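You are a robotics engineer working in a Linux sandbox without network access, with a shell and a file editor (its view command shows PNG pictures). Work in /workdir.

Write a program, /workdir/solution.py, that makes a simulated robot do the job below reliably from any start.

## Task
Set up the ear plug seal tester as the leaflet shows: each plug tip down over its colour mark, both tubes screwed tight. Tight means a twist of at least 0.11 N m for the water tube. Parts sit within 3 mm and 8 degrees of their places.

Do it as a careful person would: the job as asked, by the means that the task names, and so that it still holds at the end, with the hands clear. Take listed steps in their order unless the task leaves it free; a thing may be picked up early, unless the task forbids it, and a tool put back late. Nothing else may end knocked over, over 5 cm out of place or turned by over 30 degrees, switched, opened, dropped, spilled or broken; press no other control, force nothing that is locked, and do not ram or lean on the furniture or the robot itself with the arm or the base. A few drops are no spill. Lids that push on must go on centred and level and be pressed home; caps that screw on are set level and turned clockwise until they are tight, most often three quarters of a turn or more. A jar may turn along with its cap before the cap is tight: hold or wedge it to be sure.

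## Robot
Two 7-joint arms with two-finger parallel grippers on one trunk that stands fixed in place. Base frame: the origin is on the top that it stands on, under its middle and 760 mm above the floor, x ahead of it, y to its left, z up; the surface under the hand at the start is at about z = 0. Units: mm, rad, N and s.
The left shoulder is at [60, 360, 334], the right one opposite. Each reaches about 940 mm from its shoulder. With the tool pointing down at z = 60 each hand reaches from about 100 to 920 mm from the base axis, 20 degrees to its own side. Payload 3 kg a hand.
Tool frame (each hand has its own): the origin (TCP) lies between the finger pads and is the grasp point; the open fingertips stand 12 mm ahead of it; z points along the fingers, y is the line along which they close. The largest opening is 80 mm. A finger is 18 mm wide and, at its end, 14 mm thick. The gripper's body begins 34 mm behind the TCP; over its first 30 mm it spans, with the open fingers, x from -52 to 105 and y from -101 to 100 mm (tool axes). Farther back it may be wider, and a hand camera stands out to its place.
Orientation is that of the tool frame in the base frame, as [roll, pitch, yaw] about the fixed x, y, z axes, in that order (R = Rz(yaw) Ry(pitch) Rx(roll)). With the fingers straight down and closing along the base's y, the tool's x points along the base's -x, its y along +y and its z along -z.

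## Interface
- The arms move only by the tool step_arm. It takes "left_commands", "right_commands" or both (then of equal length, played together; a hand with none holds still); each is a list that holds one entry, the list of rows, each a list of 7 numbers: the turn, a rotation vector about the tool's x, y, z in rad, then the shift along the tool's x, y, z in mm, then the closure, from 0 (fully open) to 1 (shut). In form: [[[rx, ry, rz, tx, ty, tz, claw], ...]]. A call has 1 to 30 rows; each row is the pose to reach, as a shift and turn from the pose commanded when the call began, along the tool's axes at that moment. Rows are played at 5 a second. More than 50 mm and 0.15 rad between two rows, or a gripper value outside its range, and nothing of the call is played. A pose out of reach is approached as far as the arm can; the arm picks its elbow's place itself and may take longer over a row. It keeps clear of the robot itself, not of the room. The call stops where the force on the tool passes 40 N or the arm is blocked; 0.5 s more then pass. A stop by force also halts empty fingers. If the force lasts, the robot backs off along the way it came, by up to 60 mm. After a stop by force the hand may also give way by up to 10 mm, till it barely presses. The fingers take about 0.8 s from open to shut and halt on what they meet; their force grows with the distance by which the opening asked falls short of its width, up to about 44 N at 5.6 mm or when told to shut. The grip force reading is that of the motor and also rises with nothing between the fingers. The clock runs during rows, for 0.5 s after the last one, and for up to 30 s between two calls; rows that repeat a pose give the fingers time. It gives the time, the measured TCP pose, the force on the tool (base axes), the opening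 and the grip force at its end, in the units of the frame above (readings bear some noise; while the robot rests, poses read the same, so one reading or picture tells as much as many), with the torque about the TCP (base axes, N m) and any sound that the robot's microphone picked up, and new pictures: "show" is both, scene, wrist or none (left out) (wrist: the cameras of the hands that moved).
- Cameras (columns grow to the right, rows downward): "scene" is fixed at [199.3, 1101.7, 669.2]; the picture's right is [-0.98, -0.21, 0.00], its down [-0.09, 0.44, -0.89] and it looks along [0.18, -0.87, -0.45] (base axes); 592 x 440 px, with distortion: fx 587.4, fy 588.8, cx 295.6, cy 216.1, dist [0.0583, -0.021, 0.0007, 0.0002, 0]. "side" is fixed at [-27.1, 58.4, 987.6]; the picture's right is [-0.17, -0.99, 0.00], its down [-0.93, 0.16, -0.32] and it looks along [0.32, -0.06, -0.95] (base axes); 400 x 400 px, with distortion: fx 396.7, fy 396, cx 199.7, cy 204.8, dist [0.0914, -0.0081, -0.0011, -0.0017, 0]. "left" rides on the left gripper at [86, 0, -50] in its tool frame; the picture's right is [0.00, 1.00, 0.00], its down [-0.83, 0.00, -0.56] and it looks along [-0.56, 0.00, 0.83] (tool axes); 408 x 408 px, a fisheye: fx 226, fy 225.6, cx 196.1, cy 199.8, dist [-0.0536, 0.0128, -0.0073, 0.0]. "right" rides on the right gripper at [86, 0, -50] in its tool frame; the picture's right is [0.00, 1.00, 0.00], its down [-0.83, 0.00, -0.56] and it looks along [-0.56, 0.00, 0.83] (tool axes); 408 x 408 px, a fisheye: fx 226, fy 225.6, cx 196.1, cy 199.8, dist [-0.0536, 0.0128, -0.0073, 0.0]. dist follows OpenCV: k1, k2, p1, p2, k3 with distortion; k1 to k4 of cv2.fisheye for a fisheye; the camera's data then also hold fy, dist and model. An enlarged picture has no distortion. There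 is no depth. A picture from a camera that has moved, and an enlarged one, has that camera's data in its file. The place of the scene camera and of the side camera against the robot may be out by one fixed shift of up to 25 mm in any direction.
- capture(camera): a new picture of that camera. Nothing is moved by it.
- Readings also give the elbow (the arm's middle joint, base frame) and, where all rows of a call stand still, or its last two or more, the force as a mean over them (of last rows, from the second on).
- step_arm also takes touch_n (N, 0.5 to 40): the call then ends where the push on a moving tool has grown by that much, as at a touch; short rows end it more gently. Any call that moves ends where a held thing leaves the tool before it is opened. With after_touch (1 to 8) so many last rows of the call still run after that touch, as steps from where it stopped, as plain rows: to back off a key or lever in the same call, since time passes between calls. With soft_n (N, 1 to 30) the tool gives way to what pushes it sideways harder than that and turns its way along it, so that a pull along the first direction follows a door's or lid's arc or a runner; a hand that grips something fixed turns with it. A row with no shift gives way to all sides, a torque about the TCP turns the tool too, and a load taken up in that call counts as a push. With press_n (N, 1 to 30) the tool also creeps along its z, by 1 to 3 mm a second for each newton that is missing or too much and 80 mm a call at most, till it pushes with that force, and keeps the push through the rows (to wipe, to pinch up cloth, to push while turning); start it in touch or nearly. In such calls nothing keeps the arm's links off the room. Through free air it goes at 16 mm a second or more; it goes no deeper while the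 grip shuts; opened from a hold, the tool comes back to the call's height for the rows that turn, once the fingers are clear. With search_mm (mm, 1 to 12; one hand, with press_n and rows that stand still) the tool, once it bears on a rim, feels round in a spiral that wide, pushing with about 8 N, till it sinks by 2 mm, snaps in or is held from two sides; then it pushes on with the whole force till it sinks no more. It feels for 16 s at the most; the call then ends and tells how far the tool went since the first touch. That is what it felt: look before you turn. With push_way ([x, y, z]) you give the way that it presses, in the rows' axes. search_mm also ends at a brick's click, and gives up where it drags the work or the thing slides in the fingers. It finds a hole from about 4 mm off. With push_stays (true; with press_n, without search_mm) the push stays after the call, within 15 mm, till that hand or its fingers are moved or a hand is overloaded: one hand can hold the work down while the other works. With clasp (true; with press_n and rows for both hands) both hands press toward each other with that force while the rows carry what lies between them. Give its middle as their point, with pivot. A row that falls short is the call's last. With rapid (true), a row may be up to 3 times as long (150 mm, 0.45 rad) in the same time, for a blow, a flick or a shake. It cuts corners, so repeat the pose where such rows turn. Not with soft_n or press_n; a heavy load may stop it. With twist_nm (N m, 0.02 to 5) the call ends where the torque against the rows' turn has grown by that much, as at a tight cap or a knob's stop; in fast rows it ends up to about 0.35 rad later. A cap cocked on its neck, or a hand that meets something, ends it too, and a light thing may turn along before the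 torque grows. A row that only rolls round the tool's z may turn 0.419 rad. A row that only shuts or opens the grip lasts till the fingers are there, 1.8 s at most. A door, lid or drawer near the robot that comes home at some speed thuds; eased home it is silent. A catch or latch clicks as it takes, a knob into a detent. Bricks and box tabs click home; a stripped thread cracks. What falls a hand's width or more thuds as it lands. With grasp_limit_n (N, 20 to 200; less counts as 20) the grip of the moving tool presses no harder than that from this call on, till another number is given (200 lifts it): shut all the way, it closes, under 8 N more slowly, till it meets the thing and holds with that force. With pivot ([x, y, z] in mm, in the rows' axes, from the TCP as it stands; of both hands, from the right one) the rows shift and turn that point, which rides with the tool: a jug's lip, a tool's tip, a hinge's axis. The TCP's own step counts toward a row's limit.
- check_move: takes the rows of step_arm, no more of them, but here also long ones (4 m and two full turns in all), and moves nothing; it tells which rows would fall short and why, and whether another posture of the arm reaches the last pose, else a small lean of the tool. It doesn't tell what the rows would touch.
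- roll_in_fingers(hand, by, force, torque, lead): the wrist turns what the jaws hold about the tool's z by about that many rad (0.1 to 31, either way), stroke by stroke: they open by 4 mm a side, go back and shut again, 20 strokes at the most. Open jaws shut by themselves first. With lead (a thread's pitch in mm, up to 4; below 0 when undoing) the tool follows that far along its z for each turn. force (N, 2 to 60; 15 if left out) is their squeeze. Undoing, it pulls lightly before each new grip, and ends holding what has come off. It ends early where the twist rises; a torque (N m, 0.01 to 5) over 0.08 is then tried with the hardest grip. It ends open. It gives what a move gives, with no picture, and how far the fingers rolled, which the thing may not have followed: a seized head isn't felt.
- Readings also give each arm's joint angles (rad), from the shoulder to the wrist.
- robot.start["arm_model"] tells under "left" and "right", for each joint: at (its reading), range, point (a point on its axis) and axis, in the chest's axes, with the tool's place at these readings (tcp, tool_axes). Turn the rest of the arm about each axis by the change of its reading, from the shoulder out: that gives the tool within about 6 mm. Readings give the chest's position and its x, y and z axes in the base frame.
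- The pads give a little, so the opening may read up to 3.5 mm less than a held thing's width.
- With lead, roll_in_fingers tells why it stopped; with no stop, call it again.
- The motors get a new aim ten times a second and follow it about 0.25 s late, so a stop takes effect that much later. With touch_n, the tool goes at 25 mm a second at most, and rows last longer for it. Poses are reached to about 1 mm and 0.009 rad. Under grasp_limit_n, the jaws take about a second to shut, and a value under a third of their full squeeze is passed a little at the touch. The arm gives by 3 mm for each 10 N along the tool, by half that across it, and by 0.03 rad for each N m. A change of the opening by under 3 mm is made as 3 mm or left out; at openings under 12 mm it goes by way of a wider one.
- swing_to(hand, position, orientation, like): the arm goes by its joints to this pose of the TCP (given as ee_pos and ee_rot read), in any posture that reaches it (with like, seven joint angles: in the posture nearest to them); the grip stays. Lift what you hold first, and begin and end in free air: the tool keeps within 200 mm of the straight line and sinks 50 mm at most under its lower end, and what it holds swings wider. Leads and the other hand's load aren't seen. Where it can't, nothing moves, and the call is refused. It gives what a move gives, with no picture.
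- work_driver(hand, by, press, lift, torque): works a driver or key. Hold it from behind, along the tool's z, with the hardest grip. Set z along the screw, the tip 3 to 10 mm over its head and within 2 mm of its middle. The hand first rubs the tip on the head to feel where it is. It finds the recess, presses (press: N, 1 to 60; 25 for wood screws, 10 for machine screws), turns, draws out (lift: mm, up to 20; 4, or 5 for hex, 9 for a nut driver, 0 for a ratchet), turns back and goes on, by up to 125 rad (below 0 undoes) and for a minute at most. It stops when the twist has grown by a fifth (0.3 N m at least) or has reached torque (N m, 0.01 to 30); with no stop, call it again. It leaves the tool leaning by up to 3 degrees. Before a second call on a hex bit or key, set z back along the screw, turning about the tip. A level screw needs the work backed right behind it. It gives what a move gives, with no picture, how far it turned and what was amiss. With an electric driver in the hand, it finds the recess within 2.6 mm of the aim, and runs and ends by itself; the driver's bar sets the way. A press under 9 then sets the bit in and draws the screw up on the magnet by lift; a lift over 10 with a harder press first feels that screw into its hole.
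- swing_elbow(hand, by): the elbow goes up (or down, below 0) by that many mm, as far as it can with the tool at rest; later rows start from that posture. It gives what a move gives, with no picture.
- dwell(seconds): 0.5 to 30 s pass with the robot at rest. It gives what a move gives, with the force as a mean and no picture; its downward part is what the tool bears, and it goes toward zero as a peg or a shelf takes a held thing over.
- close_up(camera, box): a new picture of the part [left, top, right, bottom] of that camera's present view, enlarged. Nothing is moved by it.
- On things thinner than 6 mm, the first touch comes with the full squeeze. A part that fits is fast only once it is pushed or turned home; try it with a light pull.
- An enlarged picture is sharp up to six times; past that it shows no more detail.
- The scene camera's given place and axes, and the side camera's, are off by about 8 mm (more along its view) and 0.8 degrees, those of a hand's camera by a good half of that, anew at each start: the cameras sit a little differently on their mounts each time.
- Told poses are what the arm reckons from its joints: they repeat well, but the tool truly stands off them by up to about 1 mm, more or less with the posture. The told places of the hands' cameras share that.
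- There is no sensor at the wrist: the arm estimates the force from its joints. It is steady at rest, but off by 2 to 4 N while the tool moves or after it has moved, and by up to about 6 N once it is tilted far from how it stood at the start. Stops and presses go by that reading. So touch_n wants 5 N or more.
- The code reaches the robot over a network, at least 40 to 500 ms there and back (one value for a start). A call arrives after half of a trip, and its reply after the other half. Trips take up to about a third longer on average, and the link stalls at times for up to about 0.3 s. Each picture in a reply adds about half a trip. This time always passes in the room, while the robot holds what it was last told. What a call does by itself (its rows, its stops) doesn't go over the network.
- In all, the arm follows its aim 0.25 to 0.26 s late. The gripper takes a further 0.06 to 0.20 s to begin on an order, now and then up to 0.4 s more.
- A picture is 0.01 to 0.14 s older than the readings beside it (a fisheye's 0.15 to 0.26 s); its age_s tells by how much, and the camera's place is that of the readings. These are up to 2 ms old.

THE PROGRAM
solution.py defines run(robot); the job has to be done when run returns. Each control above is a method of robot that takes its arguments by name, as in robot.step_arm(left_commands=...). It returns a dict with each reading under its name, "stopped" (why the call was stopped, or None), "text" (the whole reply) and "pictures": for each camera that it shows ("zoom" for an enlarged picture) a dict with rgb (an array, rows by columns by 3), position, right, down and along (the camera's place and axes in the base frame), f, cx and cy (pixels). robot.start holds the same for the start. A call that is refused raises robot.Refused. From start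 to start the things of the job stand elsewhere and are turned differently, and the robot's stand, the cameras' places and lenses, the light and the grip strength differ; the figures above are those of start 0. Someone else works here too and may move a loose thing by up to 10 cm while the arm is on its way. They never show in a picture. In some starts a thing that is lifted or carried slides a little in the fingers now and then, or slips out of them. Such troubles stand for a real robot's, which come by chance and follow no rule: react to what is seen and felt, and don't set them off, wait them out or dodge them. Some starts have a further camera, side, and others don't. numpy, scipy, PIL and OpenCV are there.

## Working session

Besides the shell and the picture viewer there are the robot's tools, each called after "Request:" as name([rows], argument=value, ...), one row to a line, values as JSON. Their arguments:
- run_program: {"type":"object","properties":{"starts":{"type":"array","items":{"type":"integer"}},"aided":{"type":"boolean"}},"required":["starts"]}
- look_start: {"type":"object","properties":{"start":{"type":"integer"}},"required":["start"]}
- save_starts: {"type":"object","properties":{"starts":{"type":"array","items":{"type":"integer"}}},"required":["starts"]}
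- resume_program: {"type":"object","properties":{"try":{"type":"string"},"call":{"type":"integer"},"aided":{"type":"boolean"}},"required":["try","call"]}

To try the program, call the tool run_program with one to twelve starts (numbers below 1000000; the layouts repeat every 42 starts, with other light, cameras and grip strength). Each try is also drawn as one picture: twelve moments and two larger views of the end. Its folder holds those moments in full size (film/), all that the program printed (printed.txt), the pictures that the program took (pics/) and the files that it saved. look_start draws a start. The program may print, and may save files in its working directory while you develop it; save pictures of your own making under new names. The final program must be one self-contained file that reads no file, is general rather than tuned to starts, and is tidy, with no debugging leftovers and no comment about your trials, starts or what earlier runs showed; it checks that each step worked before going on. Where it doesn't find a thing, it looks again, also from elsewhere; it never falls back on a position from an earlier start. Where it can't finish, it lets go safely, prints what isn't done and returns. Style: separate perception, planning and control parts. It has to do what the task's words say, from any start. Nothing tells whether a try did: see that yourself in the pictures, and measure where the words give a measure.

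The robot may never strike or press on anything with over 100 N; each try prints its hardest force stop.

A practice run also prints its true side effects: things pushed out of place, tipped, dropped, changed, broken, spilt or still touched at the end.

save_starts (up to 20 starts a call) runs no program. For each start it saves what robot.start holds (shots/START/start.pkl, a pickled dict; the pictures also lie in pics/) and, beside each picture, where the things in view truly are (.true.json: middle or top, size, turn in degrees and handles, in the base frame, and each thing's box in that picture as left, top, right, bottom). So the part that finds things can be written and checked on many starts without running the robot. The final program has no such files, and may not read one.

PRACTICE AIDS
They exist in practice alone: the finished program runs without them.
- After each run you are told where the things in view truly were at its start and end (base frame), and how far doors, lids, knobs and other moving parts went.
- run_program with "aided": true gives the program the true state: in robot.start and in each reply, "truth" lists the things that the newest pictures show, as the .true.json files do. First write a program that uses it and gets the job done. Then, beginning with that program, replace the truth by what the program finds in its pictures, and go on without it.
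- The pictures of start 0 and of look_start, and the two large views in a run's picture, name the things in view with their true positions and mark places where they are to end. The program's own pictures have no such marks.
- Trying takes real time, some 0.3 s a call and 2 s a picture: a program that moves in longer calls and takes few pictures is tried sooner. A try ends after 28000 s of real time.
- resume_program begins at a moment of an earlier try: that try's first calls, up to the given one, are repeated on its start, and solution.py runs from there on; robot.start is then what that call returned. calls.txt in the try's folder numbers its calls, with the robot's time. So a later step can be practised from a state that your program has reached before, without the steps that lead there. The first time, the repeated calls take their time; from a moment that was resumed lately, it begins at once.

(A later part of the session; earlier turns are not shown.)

View /workdir/tmp/b.png

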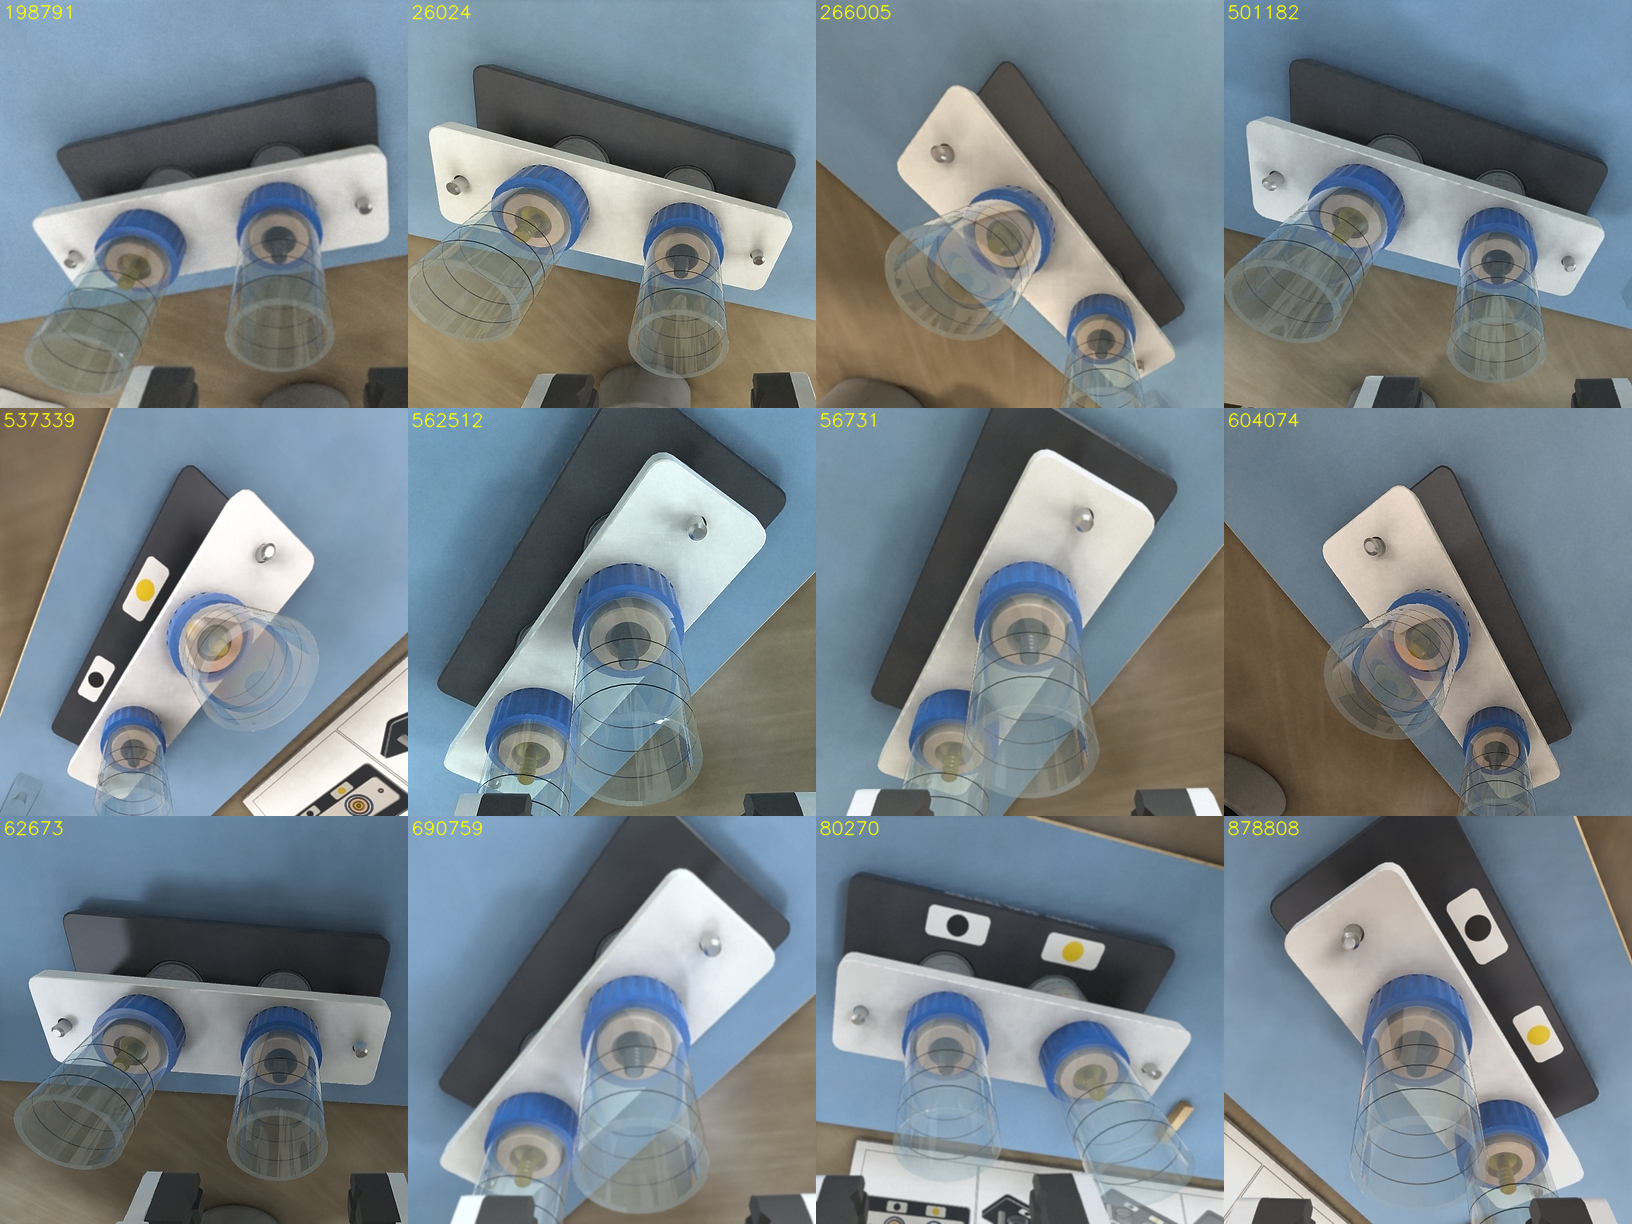

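View /workdir/tmp/cups042_1.png

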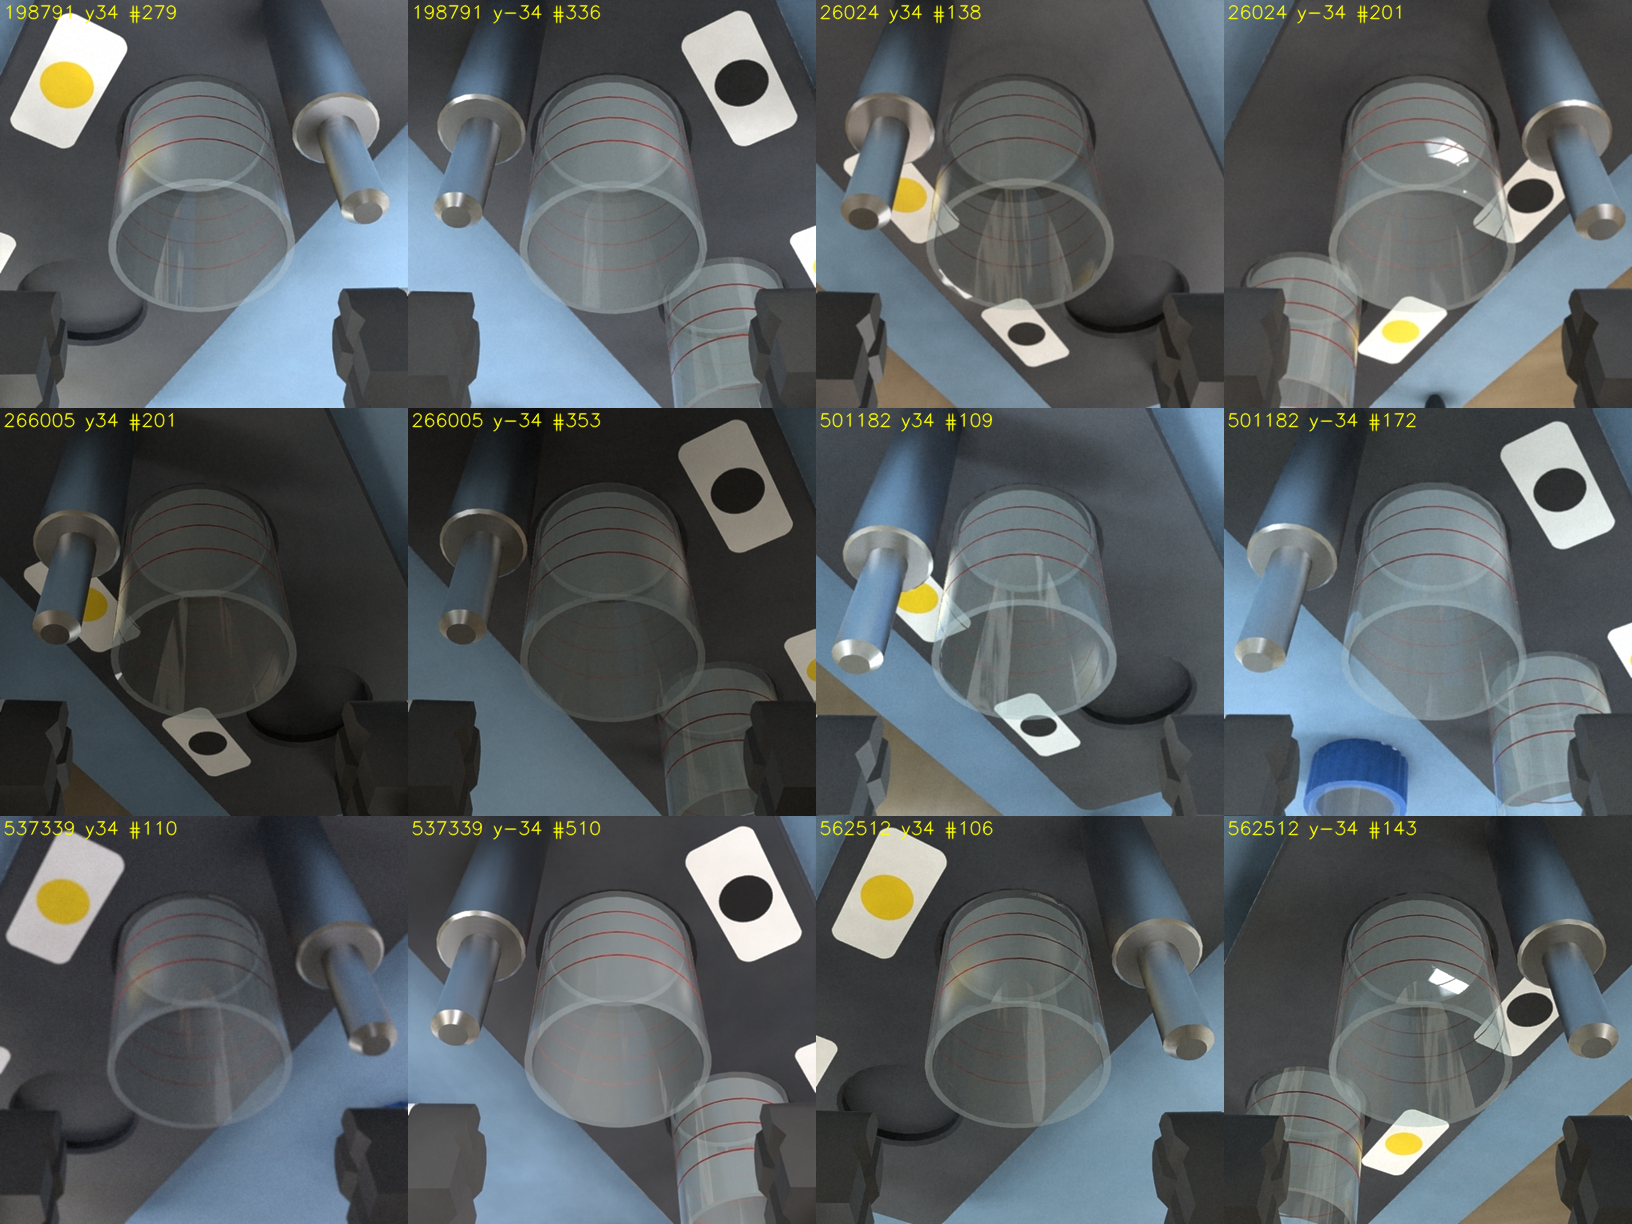

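View /workdir/tmp/cups042_2.png

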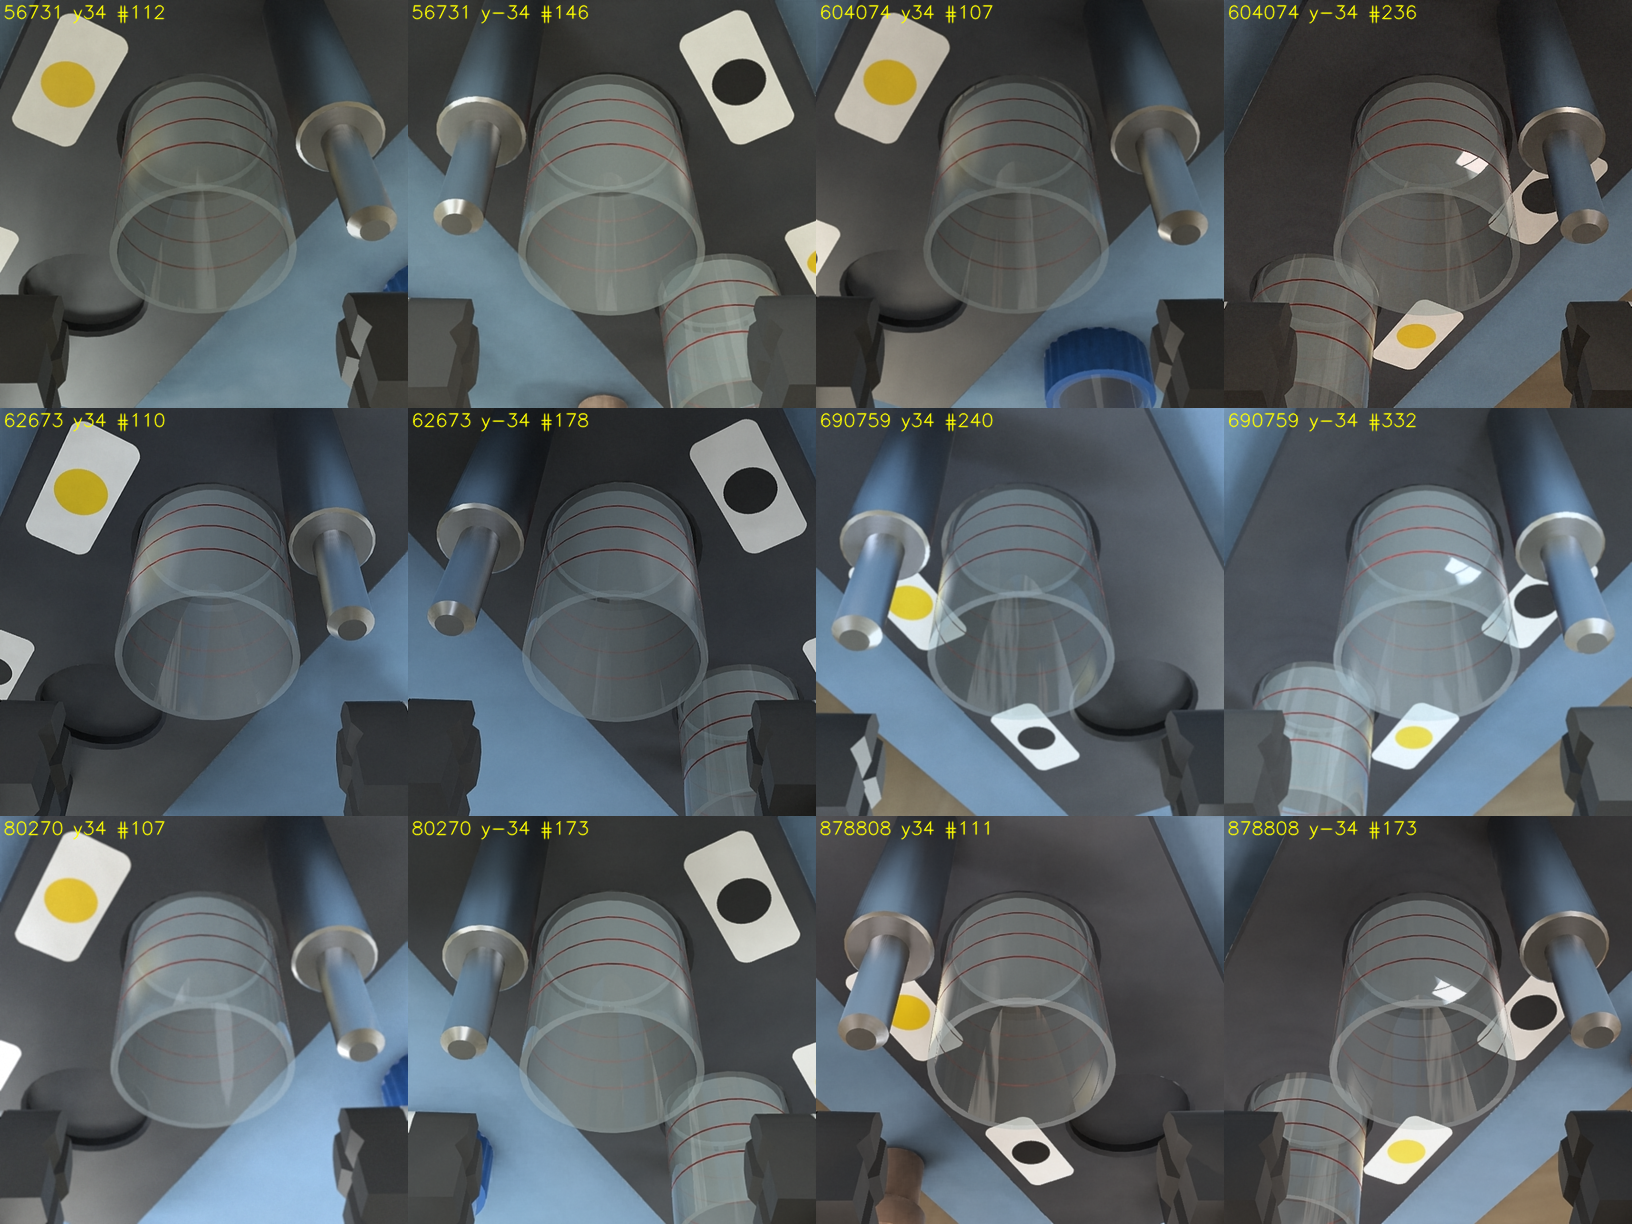

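Request:
run_program(starts=[360745,702069,782979,955638,681218,85402,903859,657317,960698,909202,139422,211281])

```text
start 360745: the program ran to its end; ended at 1191 s after 581 calls; force stops 0; side effects: none; picture: runs/043_start360745/film.png
truly, at the start (base frame, mm): tester deck middle [321.0, 278.0, 19.0], turned 96.0 degrees; drip cup middle [218.0, 218.0, 29.0], turned -99.0 degrees; model ear canal middle [430.0, 2.0, 24.0], turned 47.0 degrees; test ear plug middle [360.0, -300.0, 24.0], turned 6.0 degrees; drip cup middle [280.0, 144.0, 29.0], turned -176.0 degrees; model ear canal middle [436.0, -285.0, 24.0], turned 164.0 degrees; test ear plug middle [313.0, -325.0, 24.0], turned -154.0 degrees; water tube middle [530.0, -102.0, 18.0], turned -83.0 degrees; water tube middle [134.0, -136.0, 18.0], turned -79.0 degrees; tester leaflet middle [560.0, 135.0, 133.0], turned -90.0 degrees; ear plug case lid middle [653.0, -137.0, 28.0], turned to 26.0 degrees (shut 0.0, open 170.0); usb plug middle [540.0, -426.0, 47.0], turned -154.0 degrees; pen button middle [629.0, -385.0, 5.0], slid to -0.0 (shut 0.0, open 5.0); ballpoint pen middle [690.0, -381.0, 5.0], turned 3.0 degrees; three-flange ear plug middle [709.0, -181.0, 6.0], turned 68.0 degrees; ear plug case middle [655.0, -136.0, 8.0], turned -73.0 degrees
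truly, at the end (base frame, mm): tester deck middle [298.0, 0.0, 77.0], turned 89.0 degrees; drip cup middle [298.0, 35.0, 38.0], turned 36.0 degrees; model ear canal middle [298.0, 34.0, 82.0], turned 19.0 degrees; test ear plug middle [298.0, 34.0, 95.0], turned 33.0 degrees; drip cup middle [297.0, -33.0, 38.0], turned 77.0 degrees; model ear canal middle [297.0, -34.0, 82.0], turned -152.0 degrees; test ear plug middle [298.0, -34.0, 95.0], turned -170.0 degrees; water tube middle [297.0, -34.0, 114.0], turned 104.0 degrees; water tube middle [298.0, 34.0, 114.0], turned -165.0 degrees; camera swivel arm middle [306.0, -585.0, 383.0], turned to -0.0 degrees (shut -90.0, open 90.0); camera head middle [303.0, -596.0, 386.0], turned to -0.0 degrees (shut -45.0, open 45.0); pocket camera middle [300.0, -601.0, 334.0], turned -112.0 degrees; camera record button middle [317.0, -600.0, 316.0], slid to -0.0 (shut 0.0, open 1.0); camera power button middle [311.0, -613.0, 316.0], slid to -0.0 (shut 0.0, open 1.0); small camera plug middle [327.0, -612.0, 299.0], turned -112.0 degrees; mobile phone middle [253.0, -655.0, 324.0], turned -112.0 degrees
truly, parts that move: ear plug case lid turns from 0 (shut) to 170 (open) degrees: 26 at the start, 26 to 26 on the way, 26 at the end; pen button slides from 0 (shut) to 5 (open) mm: -0 at the start, -0 to -0 on the way, -0 at the end; right key slides from 0 (shut) to 1 (open) mm: -0 at the start, -0 to -0 on the way, -0 at the end; esc key slides from 0 (shut) to 1 (open) mm: -0 at the start, -0 to -0 on the way, -0 at the end; camera swivel arm turns from -90 (shut) to 90 (open) degrees: -0 at the start, -0 to -0 on the way, -0 at the end; camera head turns from -45 (shut) to 45 (open) degrees: -0 at the start, -0 to -0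 on the way, -0 at the end; camera record button slides from 0 (shut) to 1 (open) mm: -0 at the start, -0 to -0 on the way, -0 at the end; camera power button slides from 0 (shut) to 1 (open) mm: -0 at the start, -0 to -0 on the way, -0 at the end
The water tube bore twists of 0.18 and 0.29 N m.
The water tube bore twists of 0.18 and 0.47 N m.
The tester is set up.

start 702069: the program ran to its end; ended at 777 s after 459 calls; force stops 0; side effects: none; picture: runs/043_start702069/film.png
truly, at the start (base frame, mm): tester deck middle [349.0, 299.0, 24.0], turned -87.0 degrees; drip cup middle [280.0, 336.0, 29.0], turned 105.0 degrees; model ear canal middle [375.0, 41.0, 24.0], turned -76.0 degrees; test ear plug middle [363.0, -359.0, 15.0], turned 166.0 degrees; drip cup middle [185.0, 99.0, 24.0], turned 72.0 degrees; model ear canal middle [234.0, -277.0, 24.0], turned -117.0 degrees; test ear plug middle [269.0, 148.0, 24.0], turned 14.0 degrees; water tube middle [380.0, 109.0, 46.0], turned -143.0 degrees; water tube middle [386.0, -235.0, 46.0], turned 44.0 degrees; ear plug case lid middle [653.0, -137.0, 28.0], turned to 26.0 degrees (shut 0.0, open 170.0); ear plug case middle [656.0, -136.0, 8.0], turned -73.0 degrees; tester leaflet middle [560.0, 135.0, 133.0], turned -90.0 degrees; three-flange ear plug middle [687.0, -71.0, 6.0], turned -67.0 degrees; three-flange ear plug middle [709.0, -181.0, 6.0], turned 68.0 degrees; blue parts board middle [325.0, 0.0, 14.0], turned -90.0 degrees; tester stand middle [294.0, 0.0, 47.0], turned -90.0 degrees
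truly, at the end (base frame, mm): tester deck middle [297.0, 0.0, 77.0], turned -90.0 degrees; drip cup middle [297.0, 35.0, 38.0], turned 75.0 degrees; model ear canal middle [296.0, -34.0, 82.0], turned -76.0 degrees; test ear plug middle [297.0, 34.0, 95.0], turned -74.0 degrees; drip cup middle [297.0, -34.0, 38.0], turned -107.0 degrees; model ear canal middle [297.0, 34.0, 82.0], turned -73.0 degrees; test ear plug middle [296.0, -34.0, 95.0], turned 14.0 degrees; water tube middle [297.0, 34.0, 114.0], turned 141.0 degrees; water tube middle [297.0, -34.0, 114.0], turned 74.0 degrees; camera swivel arm middle [306.0, -585.0, 383.0], turned to -0.0 degrees (shut -90.0, open 90.0); camera head middle [303.0, -595.0, 386.0], turned to -0.0 degrees (shut -45.0, open 45.0); pocket camera middle [300.0, -601.0, 334.0], turned -112.0 degrees; small camera plug middle [327.0, -612.0, 299.0], turned -112.0 degrees; mobile phone middle [253.0, -654.0, 324.0], turned -112.0 degrees; table tripod middle [301.0, -577.0, 182.0], turned -90.0 degrees
truly, parts that move: ear plug case lid turns from 0 (shut) to 170 (open) degrees: 26 at the start, 26 to 26 on the way, 26 at the end; camera swivel arm turns from -90 (shut) to 90 (open) degrees: -0 at the start, -0 to -0 on the way, -0 at the end; camera head turns from -45 (shut) to 45 (open) degrees: -0 at the start, -0 to -0 on the way, -0 at the end; right mouse button slides from 0 (shut) to 1 (open) mm: -0 at the start, -0 to -0 on the way, -0 at the end; mouse wheel turns from 0 (shut) to 360 (open) degrees: -0 at the start, -0 to -0 on the way, -0 at the end; left mouse button slides from 0 (shut) to 1 (open) mm: -0 at the start, -0 to -0 on the way, -0 at the end; laptop power button slides from 0 (shut) to 1 (open)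 mm: -0 at the start, -0 to -0 on the way, -0 at the end; slash key slides from 0 (shut) to 1 (open) mm: -0 at the start, -0 to -0 on the way, -0 at the end
The water tube bore twists of 0.23 and 0.28 N m.
The water tube bore twists of 0.18 and 0.19 N m.
The tester is set up.

start 782979: the program ran to its end; ended at 1165 s after 694 calls; force stops 0; side effects: none; picture: runs/043_start782979/film.png
truly, at the start (base frame, mm): tester deck middle [347.0, 369.0, 23.0], turned 104.0 degrees; drip cup middle [261.0, 397.0, 29.0], turned 176.0 degrees; model ear canal middle [339.0, -56.0, 24.0], turned -139.0 degrees; test ear plug middle [273.0, -270.0, 24.0], turned 40.0 degrees; drip cup middle [216.0, 296.0, 29.0], turned -42.0 degrees; model ear canal middle [281.0, -229.0, 24.0], turned 11.0 degrees; test ear plug middle [388.0, -207.0, 24.0], turned 125.0 degrees; water tube middle [334.0, 26.0, 46.0], turned 177.0 degrees; water tube middle [176.0, -248.0, 46.0], turned 152.0 degrees; ear plug case lid middle [603.0, -87.0, 28.0], turned to 26.0 degrees (shut 0.0, open 170.0); ear plug case middle [605.0, -86.0, 8.0], turned -73.0 degrees; three-flange ear plug middle [659.0, -131.0, 6.0], turned 68.0 degrees; three-flange ear plug middle [637.0, -21.0, 6.0], turned -67.0 degrees; tester leaflet middle [510.0, 185.0, 133.0], turned -90.0 degrees; usb plug middle [490.0, -376.0, 47.0], turned -154.0 degrees; ballpoint pen middle [640.0, -331.0, 5.0], turned 3.0 degrees
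truly, at the end (base frame, mm): tester deck middle [247.0, 50.0, 77.0], turned 89.0 degrees; drip cup middle [247.0, 16.0, 38.0], turned -138.0 degrees; model ear canal middle [247.0, 85.0, 82.0], turned -124.0 degrees; test ear plug middle [247.0, 85.0, 95.0], turned 25.0 degrees; drip cup middle [248.0, 84.0, 38.0], turned 62.0 degrees; model ear canal middle [247.0, 17.0, 82.0], turned 13.0 degrees; test ear plug middle [247.0, 17.0, 95.0], turned 96.0 degrees; water tube middle [247.0, 84.0, 114.0], turned 116.0 degrees; water tube middle [246.0, 16.0, 114.0], turned 120.0 degrees; camera swivel arm middle [256.0, -535.0, 383.0], turned to -0.0 degrees (shut -90.0, open 90.0); camera head middle [253.0, -546.0, 386.0], turned to -0.0 degrees (shut -45.0, open 45.0); pocket camera middle [250.0, -551.0, 334.0], turned -112.0 degrees; mobile phone middle [203.0, -605.0, 324.0], turned -112.0 degrees; table tripod middle [251.0, -528.0, 182.0], turned -90.0 degrees
truly, parts that move: ear plug case lid turns from 0 (shut) to 170 (open) degrees: 26 at the start, 26 to 26 on the way, 26 at the end; right mouse button slides from 0 (shut) to 1 (open) mm: -0 at the start, -0 to -0 on the way, -0 at the end; mouse wheel turns from 0 (shut) to 360 (open) degrees: -0 at the start, -0 to -0 on the way, -0 at the end; left mouse button slides from 0 (shut) to 1 (open) mm: -0 at the start, -0 to -0 on the way, -0 at the end; laptop power button slides from 0 (shut) to 1 (open) mm: -0 at the start, -0 to -0 on the way, -0 at the end; slash key slides from 0 (shut) to 1 (open) mm: -0 at the start, -0 to -0 on the way, -0 at the end; right key slides from 0 (shut) to 1 (open) mm: -0 at the start, -0 to -0 on the way, -0 at the end; camera swivel arm turns from -90 (shut) to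 90 (open) degrees: -0 at the start, -0 to -0 on the way, -0 at the end
The water tube bore twists of 0.44 and 0.46 N m.
The water tube bore twists of 0.22 and 0.46 N m.
The tester is set up.

start 955638: the program ran to its end; ended at 699 s after 449 calls; force stops 0; side effects: none; picture: runs/043_start955638/film.png
truly, at the start (base frame, mm): tester deck middle [376.0, 324.0, 23.0], turned 73.0 degrees; drip cup middle [279.0, 203.0, 29.0], turned -165.0 degrees; model ear canal middle [460.0, -173.0, 15.0], turned 42.0 degrees; test ear plug middle [233.0, -164.0, 24.0], turned 66.0 degrees; drip cup middle [290.0, 132.0, 29.0], turned 103.0 degrees; model ear canal middle [385.0, -362.0, 15.0], turned 116.0 degrees; test ear plug middle [297.0, -292.0, 24.0], turned -6.0 degrees; water tube middle [394.0, -156.0, 46.0], turned -132.0 degrees; water tube middle [375.0, -253.0, 46.0], turned -147.0 degrees; tester leaflet middle [560.0, 135.0, 133.0], turned -90.0 degrees; laptop power plug middle [463.0, -468.0, 78.0], turned -154.0 degrees; usb plug middle [540.0, -426.0, 47.0], turned -154.0 degrees; slash key middle [502.0, -505.0, 78.0], slid to -0.0 (shut 0.0, open 1.0); camera cable middle [414.0, -531.0, 132.0]; enter key middle [521.0, -502.0, 71.0], slid to -0.0 (shut 0.0, open 1.0); right key middle [552.0, -481.0, 58.0], slid to -0.0 (shut 0.0, open 1.0)
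truly, at the end (base frame, mm): tester deck middle [297.0, 0.0, 77.0], turned -91.0 degrees; drip cup middle [297.0, -34.0, 38.0], turned -60.0 degrees; model ear canal middle [297.0, 34.0, 82.0], turned 69.0 degrees; test ear plug middle [297.0, 34.0, 95.0], turned 109.0 degrees; drip cup middle [297.0, 34.0, 38.0], turned -18.0 degrees; model ear canal middle [296.0, -34.0, 82.0], turned -130.0 degrees; test ear plug middle [296.0, -34.0, 95.0], turned 55.0 degrees; water tube middle [297.0, 34.0, 114.0], turned -177.0 degrees; water tube middle [297.0, -34.0, 114.0], turned -118.0 degrees; camera swivel arm middle [306.0, -585.0, 383.0], turned to -0.0 degrees (shut -90.0, open 90.0); camera head middle [303.0, -595.0, 386.0], turned to -0.0 degrees (shut -45.0, open 45.0); pocket camera middle [300.0, -601.0, 334.0], turned -112.0 degrees; mobile phone middle [253.0, -654.0, 324.0], turned -112.0 degrees; table tripod middle [301.0, -577.0, 182.0], turned -90.0 degrees
truly, parts that move: slash key slides from 0 (shut) to 1 (open) mm: -0 at the start, -0 to -0 on the way, -0 at the end; enter key slides from 0 (shut) to 1 (open) mm: -0 at the start, -0 to -0 on the way, -0 at the end; right key slides from 0 (shut) to 1 (open) mm: -0 at the start, -0 to -0 on the way, -0 at the end; esc key slides from 0 (shut) to 1 (open) mm: -0 at the start, -0 to -0 on the way, -0 at the end; camera swivel arm turns from -90 (shut) to 90 (open) degrees: -0 at the start, -0 to -0 on the way, -0 at the end; camera head turns from -45 (shut) to 45 (open) degrees: -0 at the start, -0 to -0 on the way, -0 at the end; right mouse button slides from 0 (shut) to 1 (open) mm: -0 at the start, -0 to -0 on the way, -0 at the end; mouse wheel turns from 0 (shut) to 360 (open) degrees: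 -0 at the start, -0 to -0 on the way, -0 at the end
The water tube bore twists of 0.43 and 0.37 N m.
The water tube bore twists of 0.32 and 0.31 N m.
The tester is set up.

start 681218: the program ran to its end; ended at 1314 s after 767 calls; force stops 0; side effects: none; picture: runs/043_start681218/film.png
truly, at the start (base frame, mm): tester deck middle [372.0, 278.0, 23.0], turned -89.0 degrees; drip cup middle [179.0, 354.0, 29.0], turned -126.0 degrees; model ear canal middle [329.0, -98.0, 24.0], turned 162.0 degrees; test ear plug middle [407.0, -279.0, 15.0], turned 170.0 degrees; drip cup middle [160.0, 242.0, 29.0], turned -82.0 degrees; model ear canal middle [298.0, -285.0, 24.0], turned -41.0 degrees; test ear plug middle [237.0, -253.0, 24.0], turned 38.0 degrees; water tube middle [328.0, 23.0, 46.0], turned -32.0 degrees; water tube middle [84.0, -172.0, 18.0], turned -96.0 degrees; sheet of notes middle [680.0, -348.0, 0.0], its own corners [[507.0, -315.0, 0.0], [691.0, -524.0, 0.0], [853.0, -381.0, 0.0], [668.0, -172.0, 1.0]], 100% lying open; ballpoint pen middle [640.0, -331.0, 5.0], turned 3.0 degrees; folded shot list middle [757.0, -414.0, 1.0], its own corners [[846.0, -407.0, 1.0], [846.0, -407.0, 1.0], [731.0, -500.0, 1.0], [731.0, -500.0, 1.0]], 53% lying open; pen button middle [579.0, -335.0, 5.0], slid to -0.0 (shut 0.0, open 5.0); down key middle [510.0, -448.0, 58.0], slid to -0.0 (shut 0.0, open 1.0); laptop touchpad middle [608.0, -523.0, 38.0], slid to -0.0 (shut 0.0, open 1.0); tester leaflet middle [510.0, 185.0, 133.0], turned -90.0 degrees
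truly, at the end (base frame, mm): tester deck middle [247.0, 50.0, 77.0], turned -91.0 degrees; drip cup middle [247.0, 16.0, 38.0], turned 134.0 degrees; model ear canal middle [248.0, 84.0, 82.0], turned -168.0 degrees; test ear plug middle [248.0, 83.0, 95.0], turned -166.0 degrees; drip cup middle [248.0, 84.0, 38.0], turned 99.0 degrees; model ear canal middle [247.0, 15.0, 82.0], turned -31.0 degrees; test ear plug middle [247.0, 16.0, 95.0], turned 9.0 degrees; water tube middle [247.0, 84.0, 114.0], turned 13.0 degrees; water tube middle [247.0, 16.0, 114.0], turned -31.0 degrees; camera swivel arm middle [256.0, -535.0, 383.0], turned to -0.0 degrees (shut -90.0, open 90.0); camera head middle [253.0, -545.0, 386.0], turned to -0.0 degrees (shut -45.0, open 45.0); pocket camera middle [250.0, -551.0, 334.0], turned -112.0 degrees; small camera plug middle [277.0, -562.0, 299.0], turned -112.0 degrees; mobile phone middle [203.0, -604.0, 324.0], turned -112.0 degrees; table tripod middle [251.0, -527.0, 182.0], turned -90.0 degrees
truly, parts that move: pen button slides from 0 (shut) to 5 (open) mm: -0 at the start, -0 to -0 on the way, -0 at the end; down key slides from 0 (shut) to 1 (open) mm: -0 at the start, -0 to -0 on the way, -0 at the end; laptop touchpad slides from 0 (shut) to 1 (open) mm: -0 at the start, -0 to -0 on the way, -0 at the end; up key slides from 0 (shut) to 1 (open) mm: -0 at the start, -0 to -0 on the way, -0 at the end; laptop lid turns from 0 (shut) to 135 (open) degrees: 113.5 at the start, 113.5 to 113.5 on the way, 113.5 at the end; right key slides from 0 (shut) to 1 (open) mm: -0 at the start, -0 to -0 on the way, -0 at the end; camera swivel arm turns from -90 (shut) to 90 (open) degrees: -0 at the start, -0 to -0 on the way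, -0 at the end; camera head turns from -45 (shut) to 45 (open) degrees: -0 at the start, -0 to -0 on the way, -0 at the end
Setback: the drip cup is no longer where it was.
Setback: the deck slipped out of the fingers.
The water tube bore twists of 0.20 and 0.45 N m.
The water tube bore twists of 0.19 and 0.49 N m.
The tester is set up.

start 85402: the program ran to its end; ended at 856 s after 447 calls; force stops 0; side effects: none; picture: runs/043_start85402/film.png
truly, at the start (base frame, mm): tester deck middle [352.0, 272.0, 25.0], turned -92.0 degrees; drip cup middle [214.0, 345.0, 29.0], turned 18.0 degrees; model ear canal middle [460.0, -172.0, 15.0], turned 164.0 degrees; test ear plug middle [232.0, -160.0, 24.0], turned -28.0 degrees; drip cup middle [244.0, 169.0, 29.0], turned 158.0 degrees; model ear canal middle [331.0, -274.0, 24.0], turned -103.0 degrees; test ear plug middle [216.0, -206.0, 24.0], turned -52.0 degrees; water tube middle [400.0, -114.0, 46.0], turned 147.0 degrees; water tube middle [264.0, -293.0, 46.0], turned 143.0 degrees; usb plug middle [540.0, -426.0, 47.0], turned -154.0 degrees; laptop power plug middle [463.0, -468.0, 78.0], turned -154.0 degrees; right key middle [552.0, -481.0, 58.0], slid to -0.0 (shut 0.0, open 1.0); slash key middle [502.0, -505.0, 78.0], slid to -0.0 (shut 0.0, open 1.0); enter key middle [521.0, -502.0, 71.0], slid to -0.0 (shut 0.0, open 1.0); esc key middle [540.0, -499.0, 64.0], slid to -0.0 (shut 0.0, open 1.0); down key middle [560.0, -498.0, 58.0], slid to -0.0 (shut 0.0, open 1.0)
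truly, at the end (base frame, mm): tester deck middle [297.0, 0.0, 77.0], turned -90.0 degrees; drip cup middle [297.0, -33.0, 38.0], turned 17.0 degrees; model ear canal middle [297.0, 34.0, 82.0], turned -137.0 degrees; test ear plug middle [297.0, 34.0, 95.0], turned -104.0 degrees; drip cup middle [297.0, 35.0, 38.0], turned 22.0 degrees; model ear canal middle [297.0, -34.0, 82.0], turned -133.0 degrees; test ear plug middle [297.0, -34.0, 95.0], turned -54.0 degrees; water tube middle [297.0, 34.0, 114.0], turned 86.0 degrees; water tube middle [297.0, -34.0, 114.0], turned 128.0 degrees; camera swivel arm middle [306.0, -585.0, 383.0], turned to -0.0 degrees (shut -90.0, open 90.0); camera head middle [303.0, -595.0, 386.0], turned to -0.0 degrees (shut -45.0, open 45.0); pocket camera middle [300.0, -601.0, 334.0], turned -112.0 degrees; mobile phone middle [253.0, -654.0, 324.0], turned -112.0 degrees; table tripod middle [301.0, -577.0, 182.0], turned -90.0 degrees
truly, parts that move: right key slides from 0 (shut) to 1 (open) mm: -0 at the start, -0 to -0 on the way, -0 at the end; slash key slides from 0 (shut) to 1 (open) mm: -0 at the start, -0 to -0 on the way, -0 at the end; enter key slides from 0 (shut) to 1 (open) mm: -0 at the start, -0 to -0 on the way, -0 at the end; esc key slides from 0 (shut) to 1 (open) mm: -0 at the start, -0 to -0 on the way, -0 at the end; down key slides from 0 (shut) to 1 (open) mm: -0 at the start, -0 to -0 on the way, -0 at the end; camera swivel arm turns from -90 (shut) to 90 (open) degrees: -0 at the start, -0 to -0 on the way, -0 at the end; ear plug case lid turns from 0 (shut) to 170 (open) degrees: 26 at the start, 26 to 26 on the way, 26 at the end; right mouse button slides from 0 (shut) to 1 (open) mm: -0 at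 the start, -0 to -0 on the way, -0 at the end
The water tube bore twists of 0.18 and 0.36 N m.
The water tube bore twists of 0.19 and 0.41 N m.
The tester is set up.

start 903859: the program ran to its end; ended at 685 s after 425 calls; force stops 0; side effects: none; picture: runs/043_start903859/film.png
truly, at the start (base frame, mm): tester deck middle [381.0, 230.0, 27.0], turned -90.0 degrees; drip cup middle [258.0, 191.0, 29.0], turned -96.0 degrees; model ear canal middle [416.0, -26.0, 24.0], turned 52.0 degrees; test ear plug middle [440.0, -237.0, 24.0], turned -112.0 degrees; drip cup middle [293.0, 367.0, 24.0], turned -38.0 degrees; model ear canal middle [443.0, -323.0, 24.0], turned 90.0 degrees; test ear plug middle [250.0, -303.0, 24.0], turned -134.0 degrees; water tube middle [373.0, -224.0, 46.0], turned 73.0 degrees; water tube middle [334.0, -325.0, 46.0], turned 142.0 degrees; usb plug middle [540.0, -426.0, 47.0], turned -154.0 degrees; tester leaflet middle [560.0, 135.0, 133.0], turned -90.0 degrees; right key middle [552.0, -481.0, 58.0], slid to -0.0 (shut 0.0, open 1.0); laptop power plug middle [463.0, -468.0, 78.0], turned -154.0 degrees; ear plug case lid middle [653.0, -137.0, 28.0], turned to 26.0 degrees (shut 0.0, open 170.0); computer mouse middle [474.0, -401.0, 17.0], turned -141.0 degrees; ballpoint pen middle [690.0, -381.0, 5.0], turned 3.0 degrees
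truly, at the end (base frame, mm): tester deck middle [297.0, 0.0, 77.0], turned -90.0 degrees; drip cup middle [297.0, 35.0, 38.0], turned 129.0 degrees; model ear canal middle [297.0, -34.0, 82.0], turned 126.0 degrees; test ear plug middle [298.0, 35.0, 95.0], turned 27.0 degrees; drip cup middle [297.0, -34.0, 38.0], turned 20.0 degrees; model ear canal middle [298.0, 34.0, 82.0], turned 167.0 degrees; test ear plug middle [297.0, -34.0, 95.0], turned -149.0 degrees; water tube middle [297.0, 34.0, 114.0], turned 27.0 degrees; water tube middle [297.0, -34.0, 114.0], turned 171.0 degrees; camera swivel arm middle [306.0, -585.0, 383.0], turned to -0.0 degrees (shut -90.0, open 90.0); camera head middle [303.0, -595.0, 386.0], turned to -0.0 degrees (shut -45.0, open 45.0); pocket camera middle [300.0, -601.0, 334.0], turned -112.0 degrees; mobile phone middle [253.0, -654.0, 324.0], turned -112.0 degrees; table tripod middle [301.0, -577.0, 182.0], turned -90.0 degrees
truly, parts that move: right key slides from 0 (shut) to 1 (open) mm: -0 at the start, -0 to -0 on the way, -0 at the end; ear plug case lid turns from 0 (shut) to 170 (open) degrees: 26 at the start, 26 to 26 on the way, 26 at the end; esc key slides from 0 (shut) to 1 (open) mm: -0 at the start, -0 to -0 on the way, -0 at the end; slash key slides from 0 (shut) to 1 (open) mm: -0 at the start, -0 to -0 on the way, -0 at the end; enter key slides from 0 (shut) to 1 (open) mm: -0 at the start, -0 to -0 on the way, -0 at the end; right mouse button slides from 0 (shut) to 1 (open) mm: -0 at the start, -0 to -0 on the way, -0 at the end; mouse wheel turns from 0 (shut) to 360 (open) degrees: -0 at the start, -0 to -0 on the way, -0 at the end; left mouse button slides from 0 (shut) to 1 (open) mm: -0 at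 the start, -0 to -0 on the way, -0 at the end
The water tube bore twists of 0.33 and 0.27 N m.
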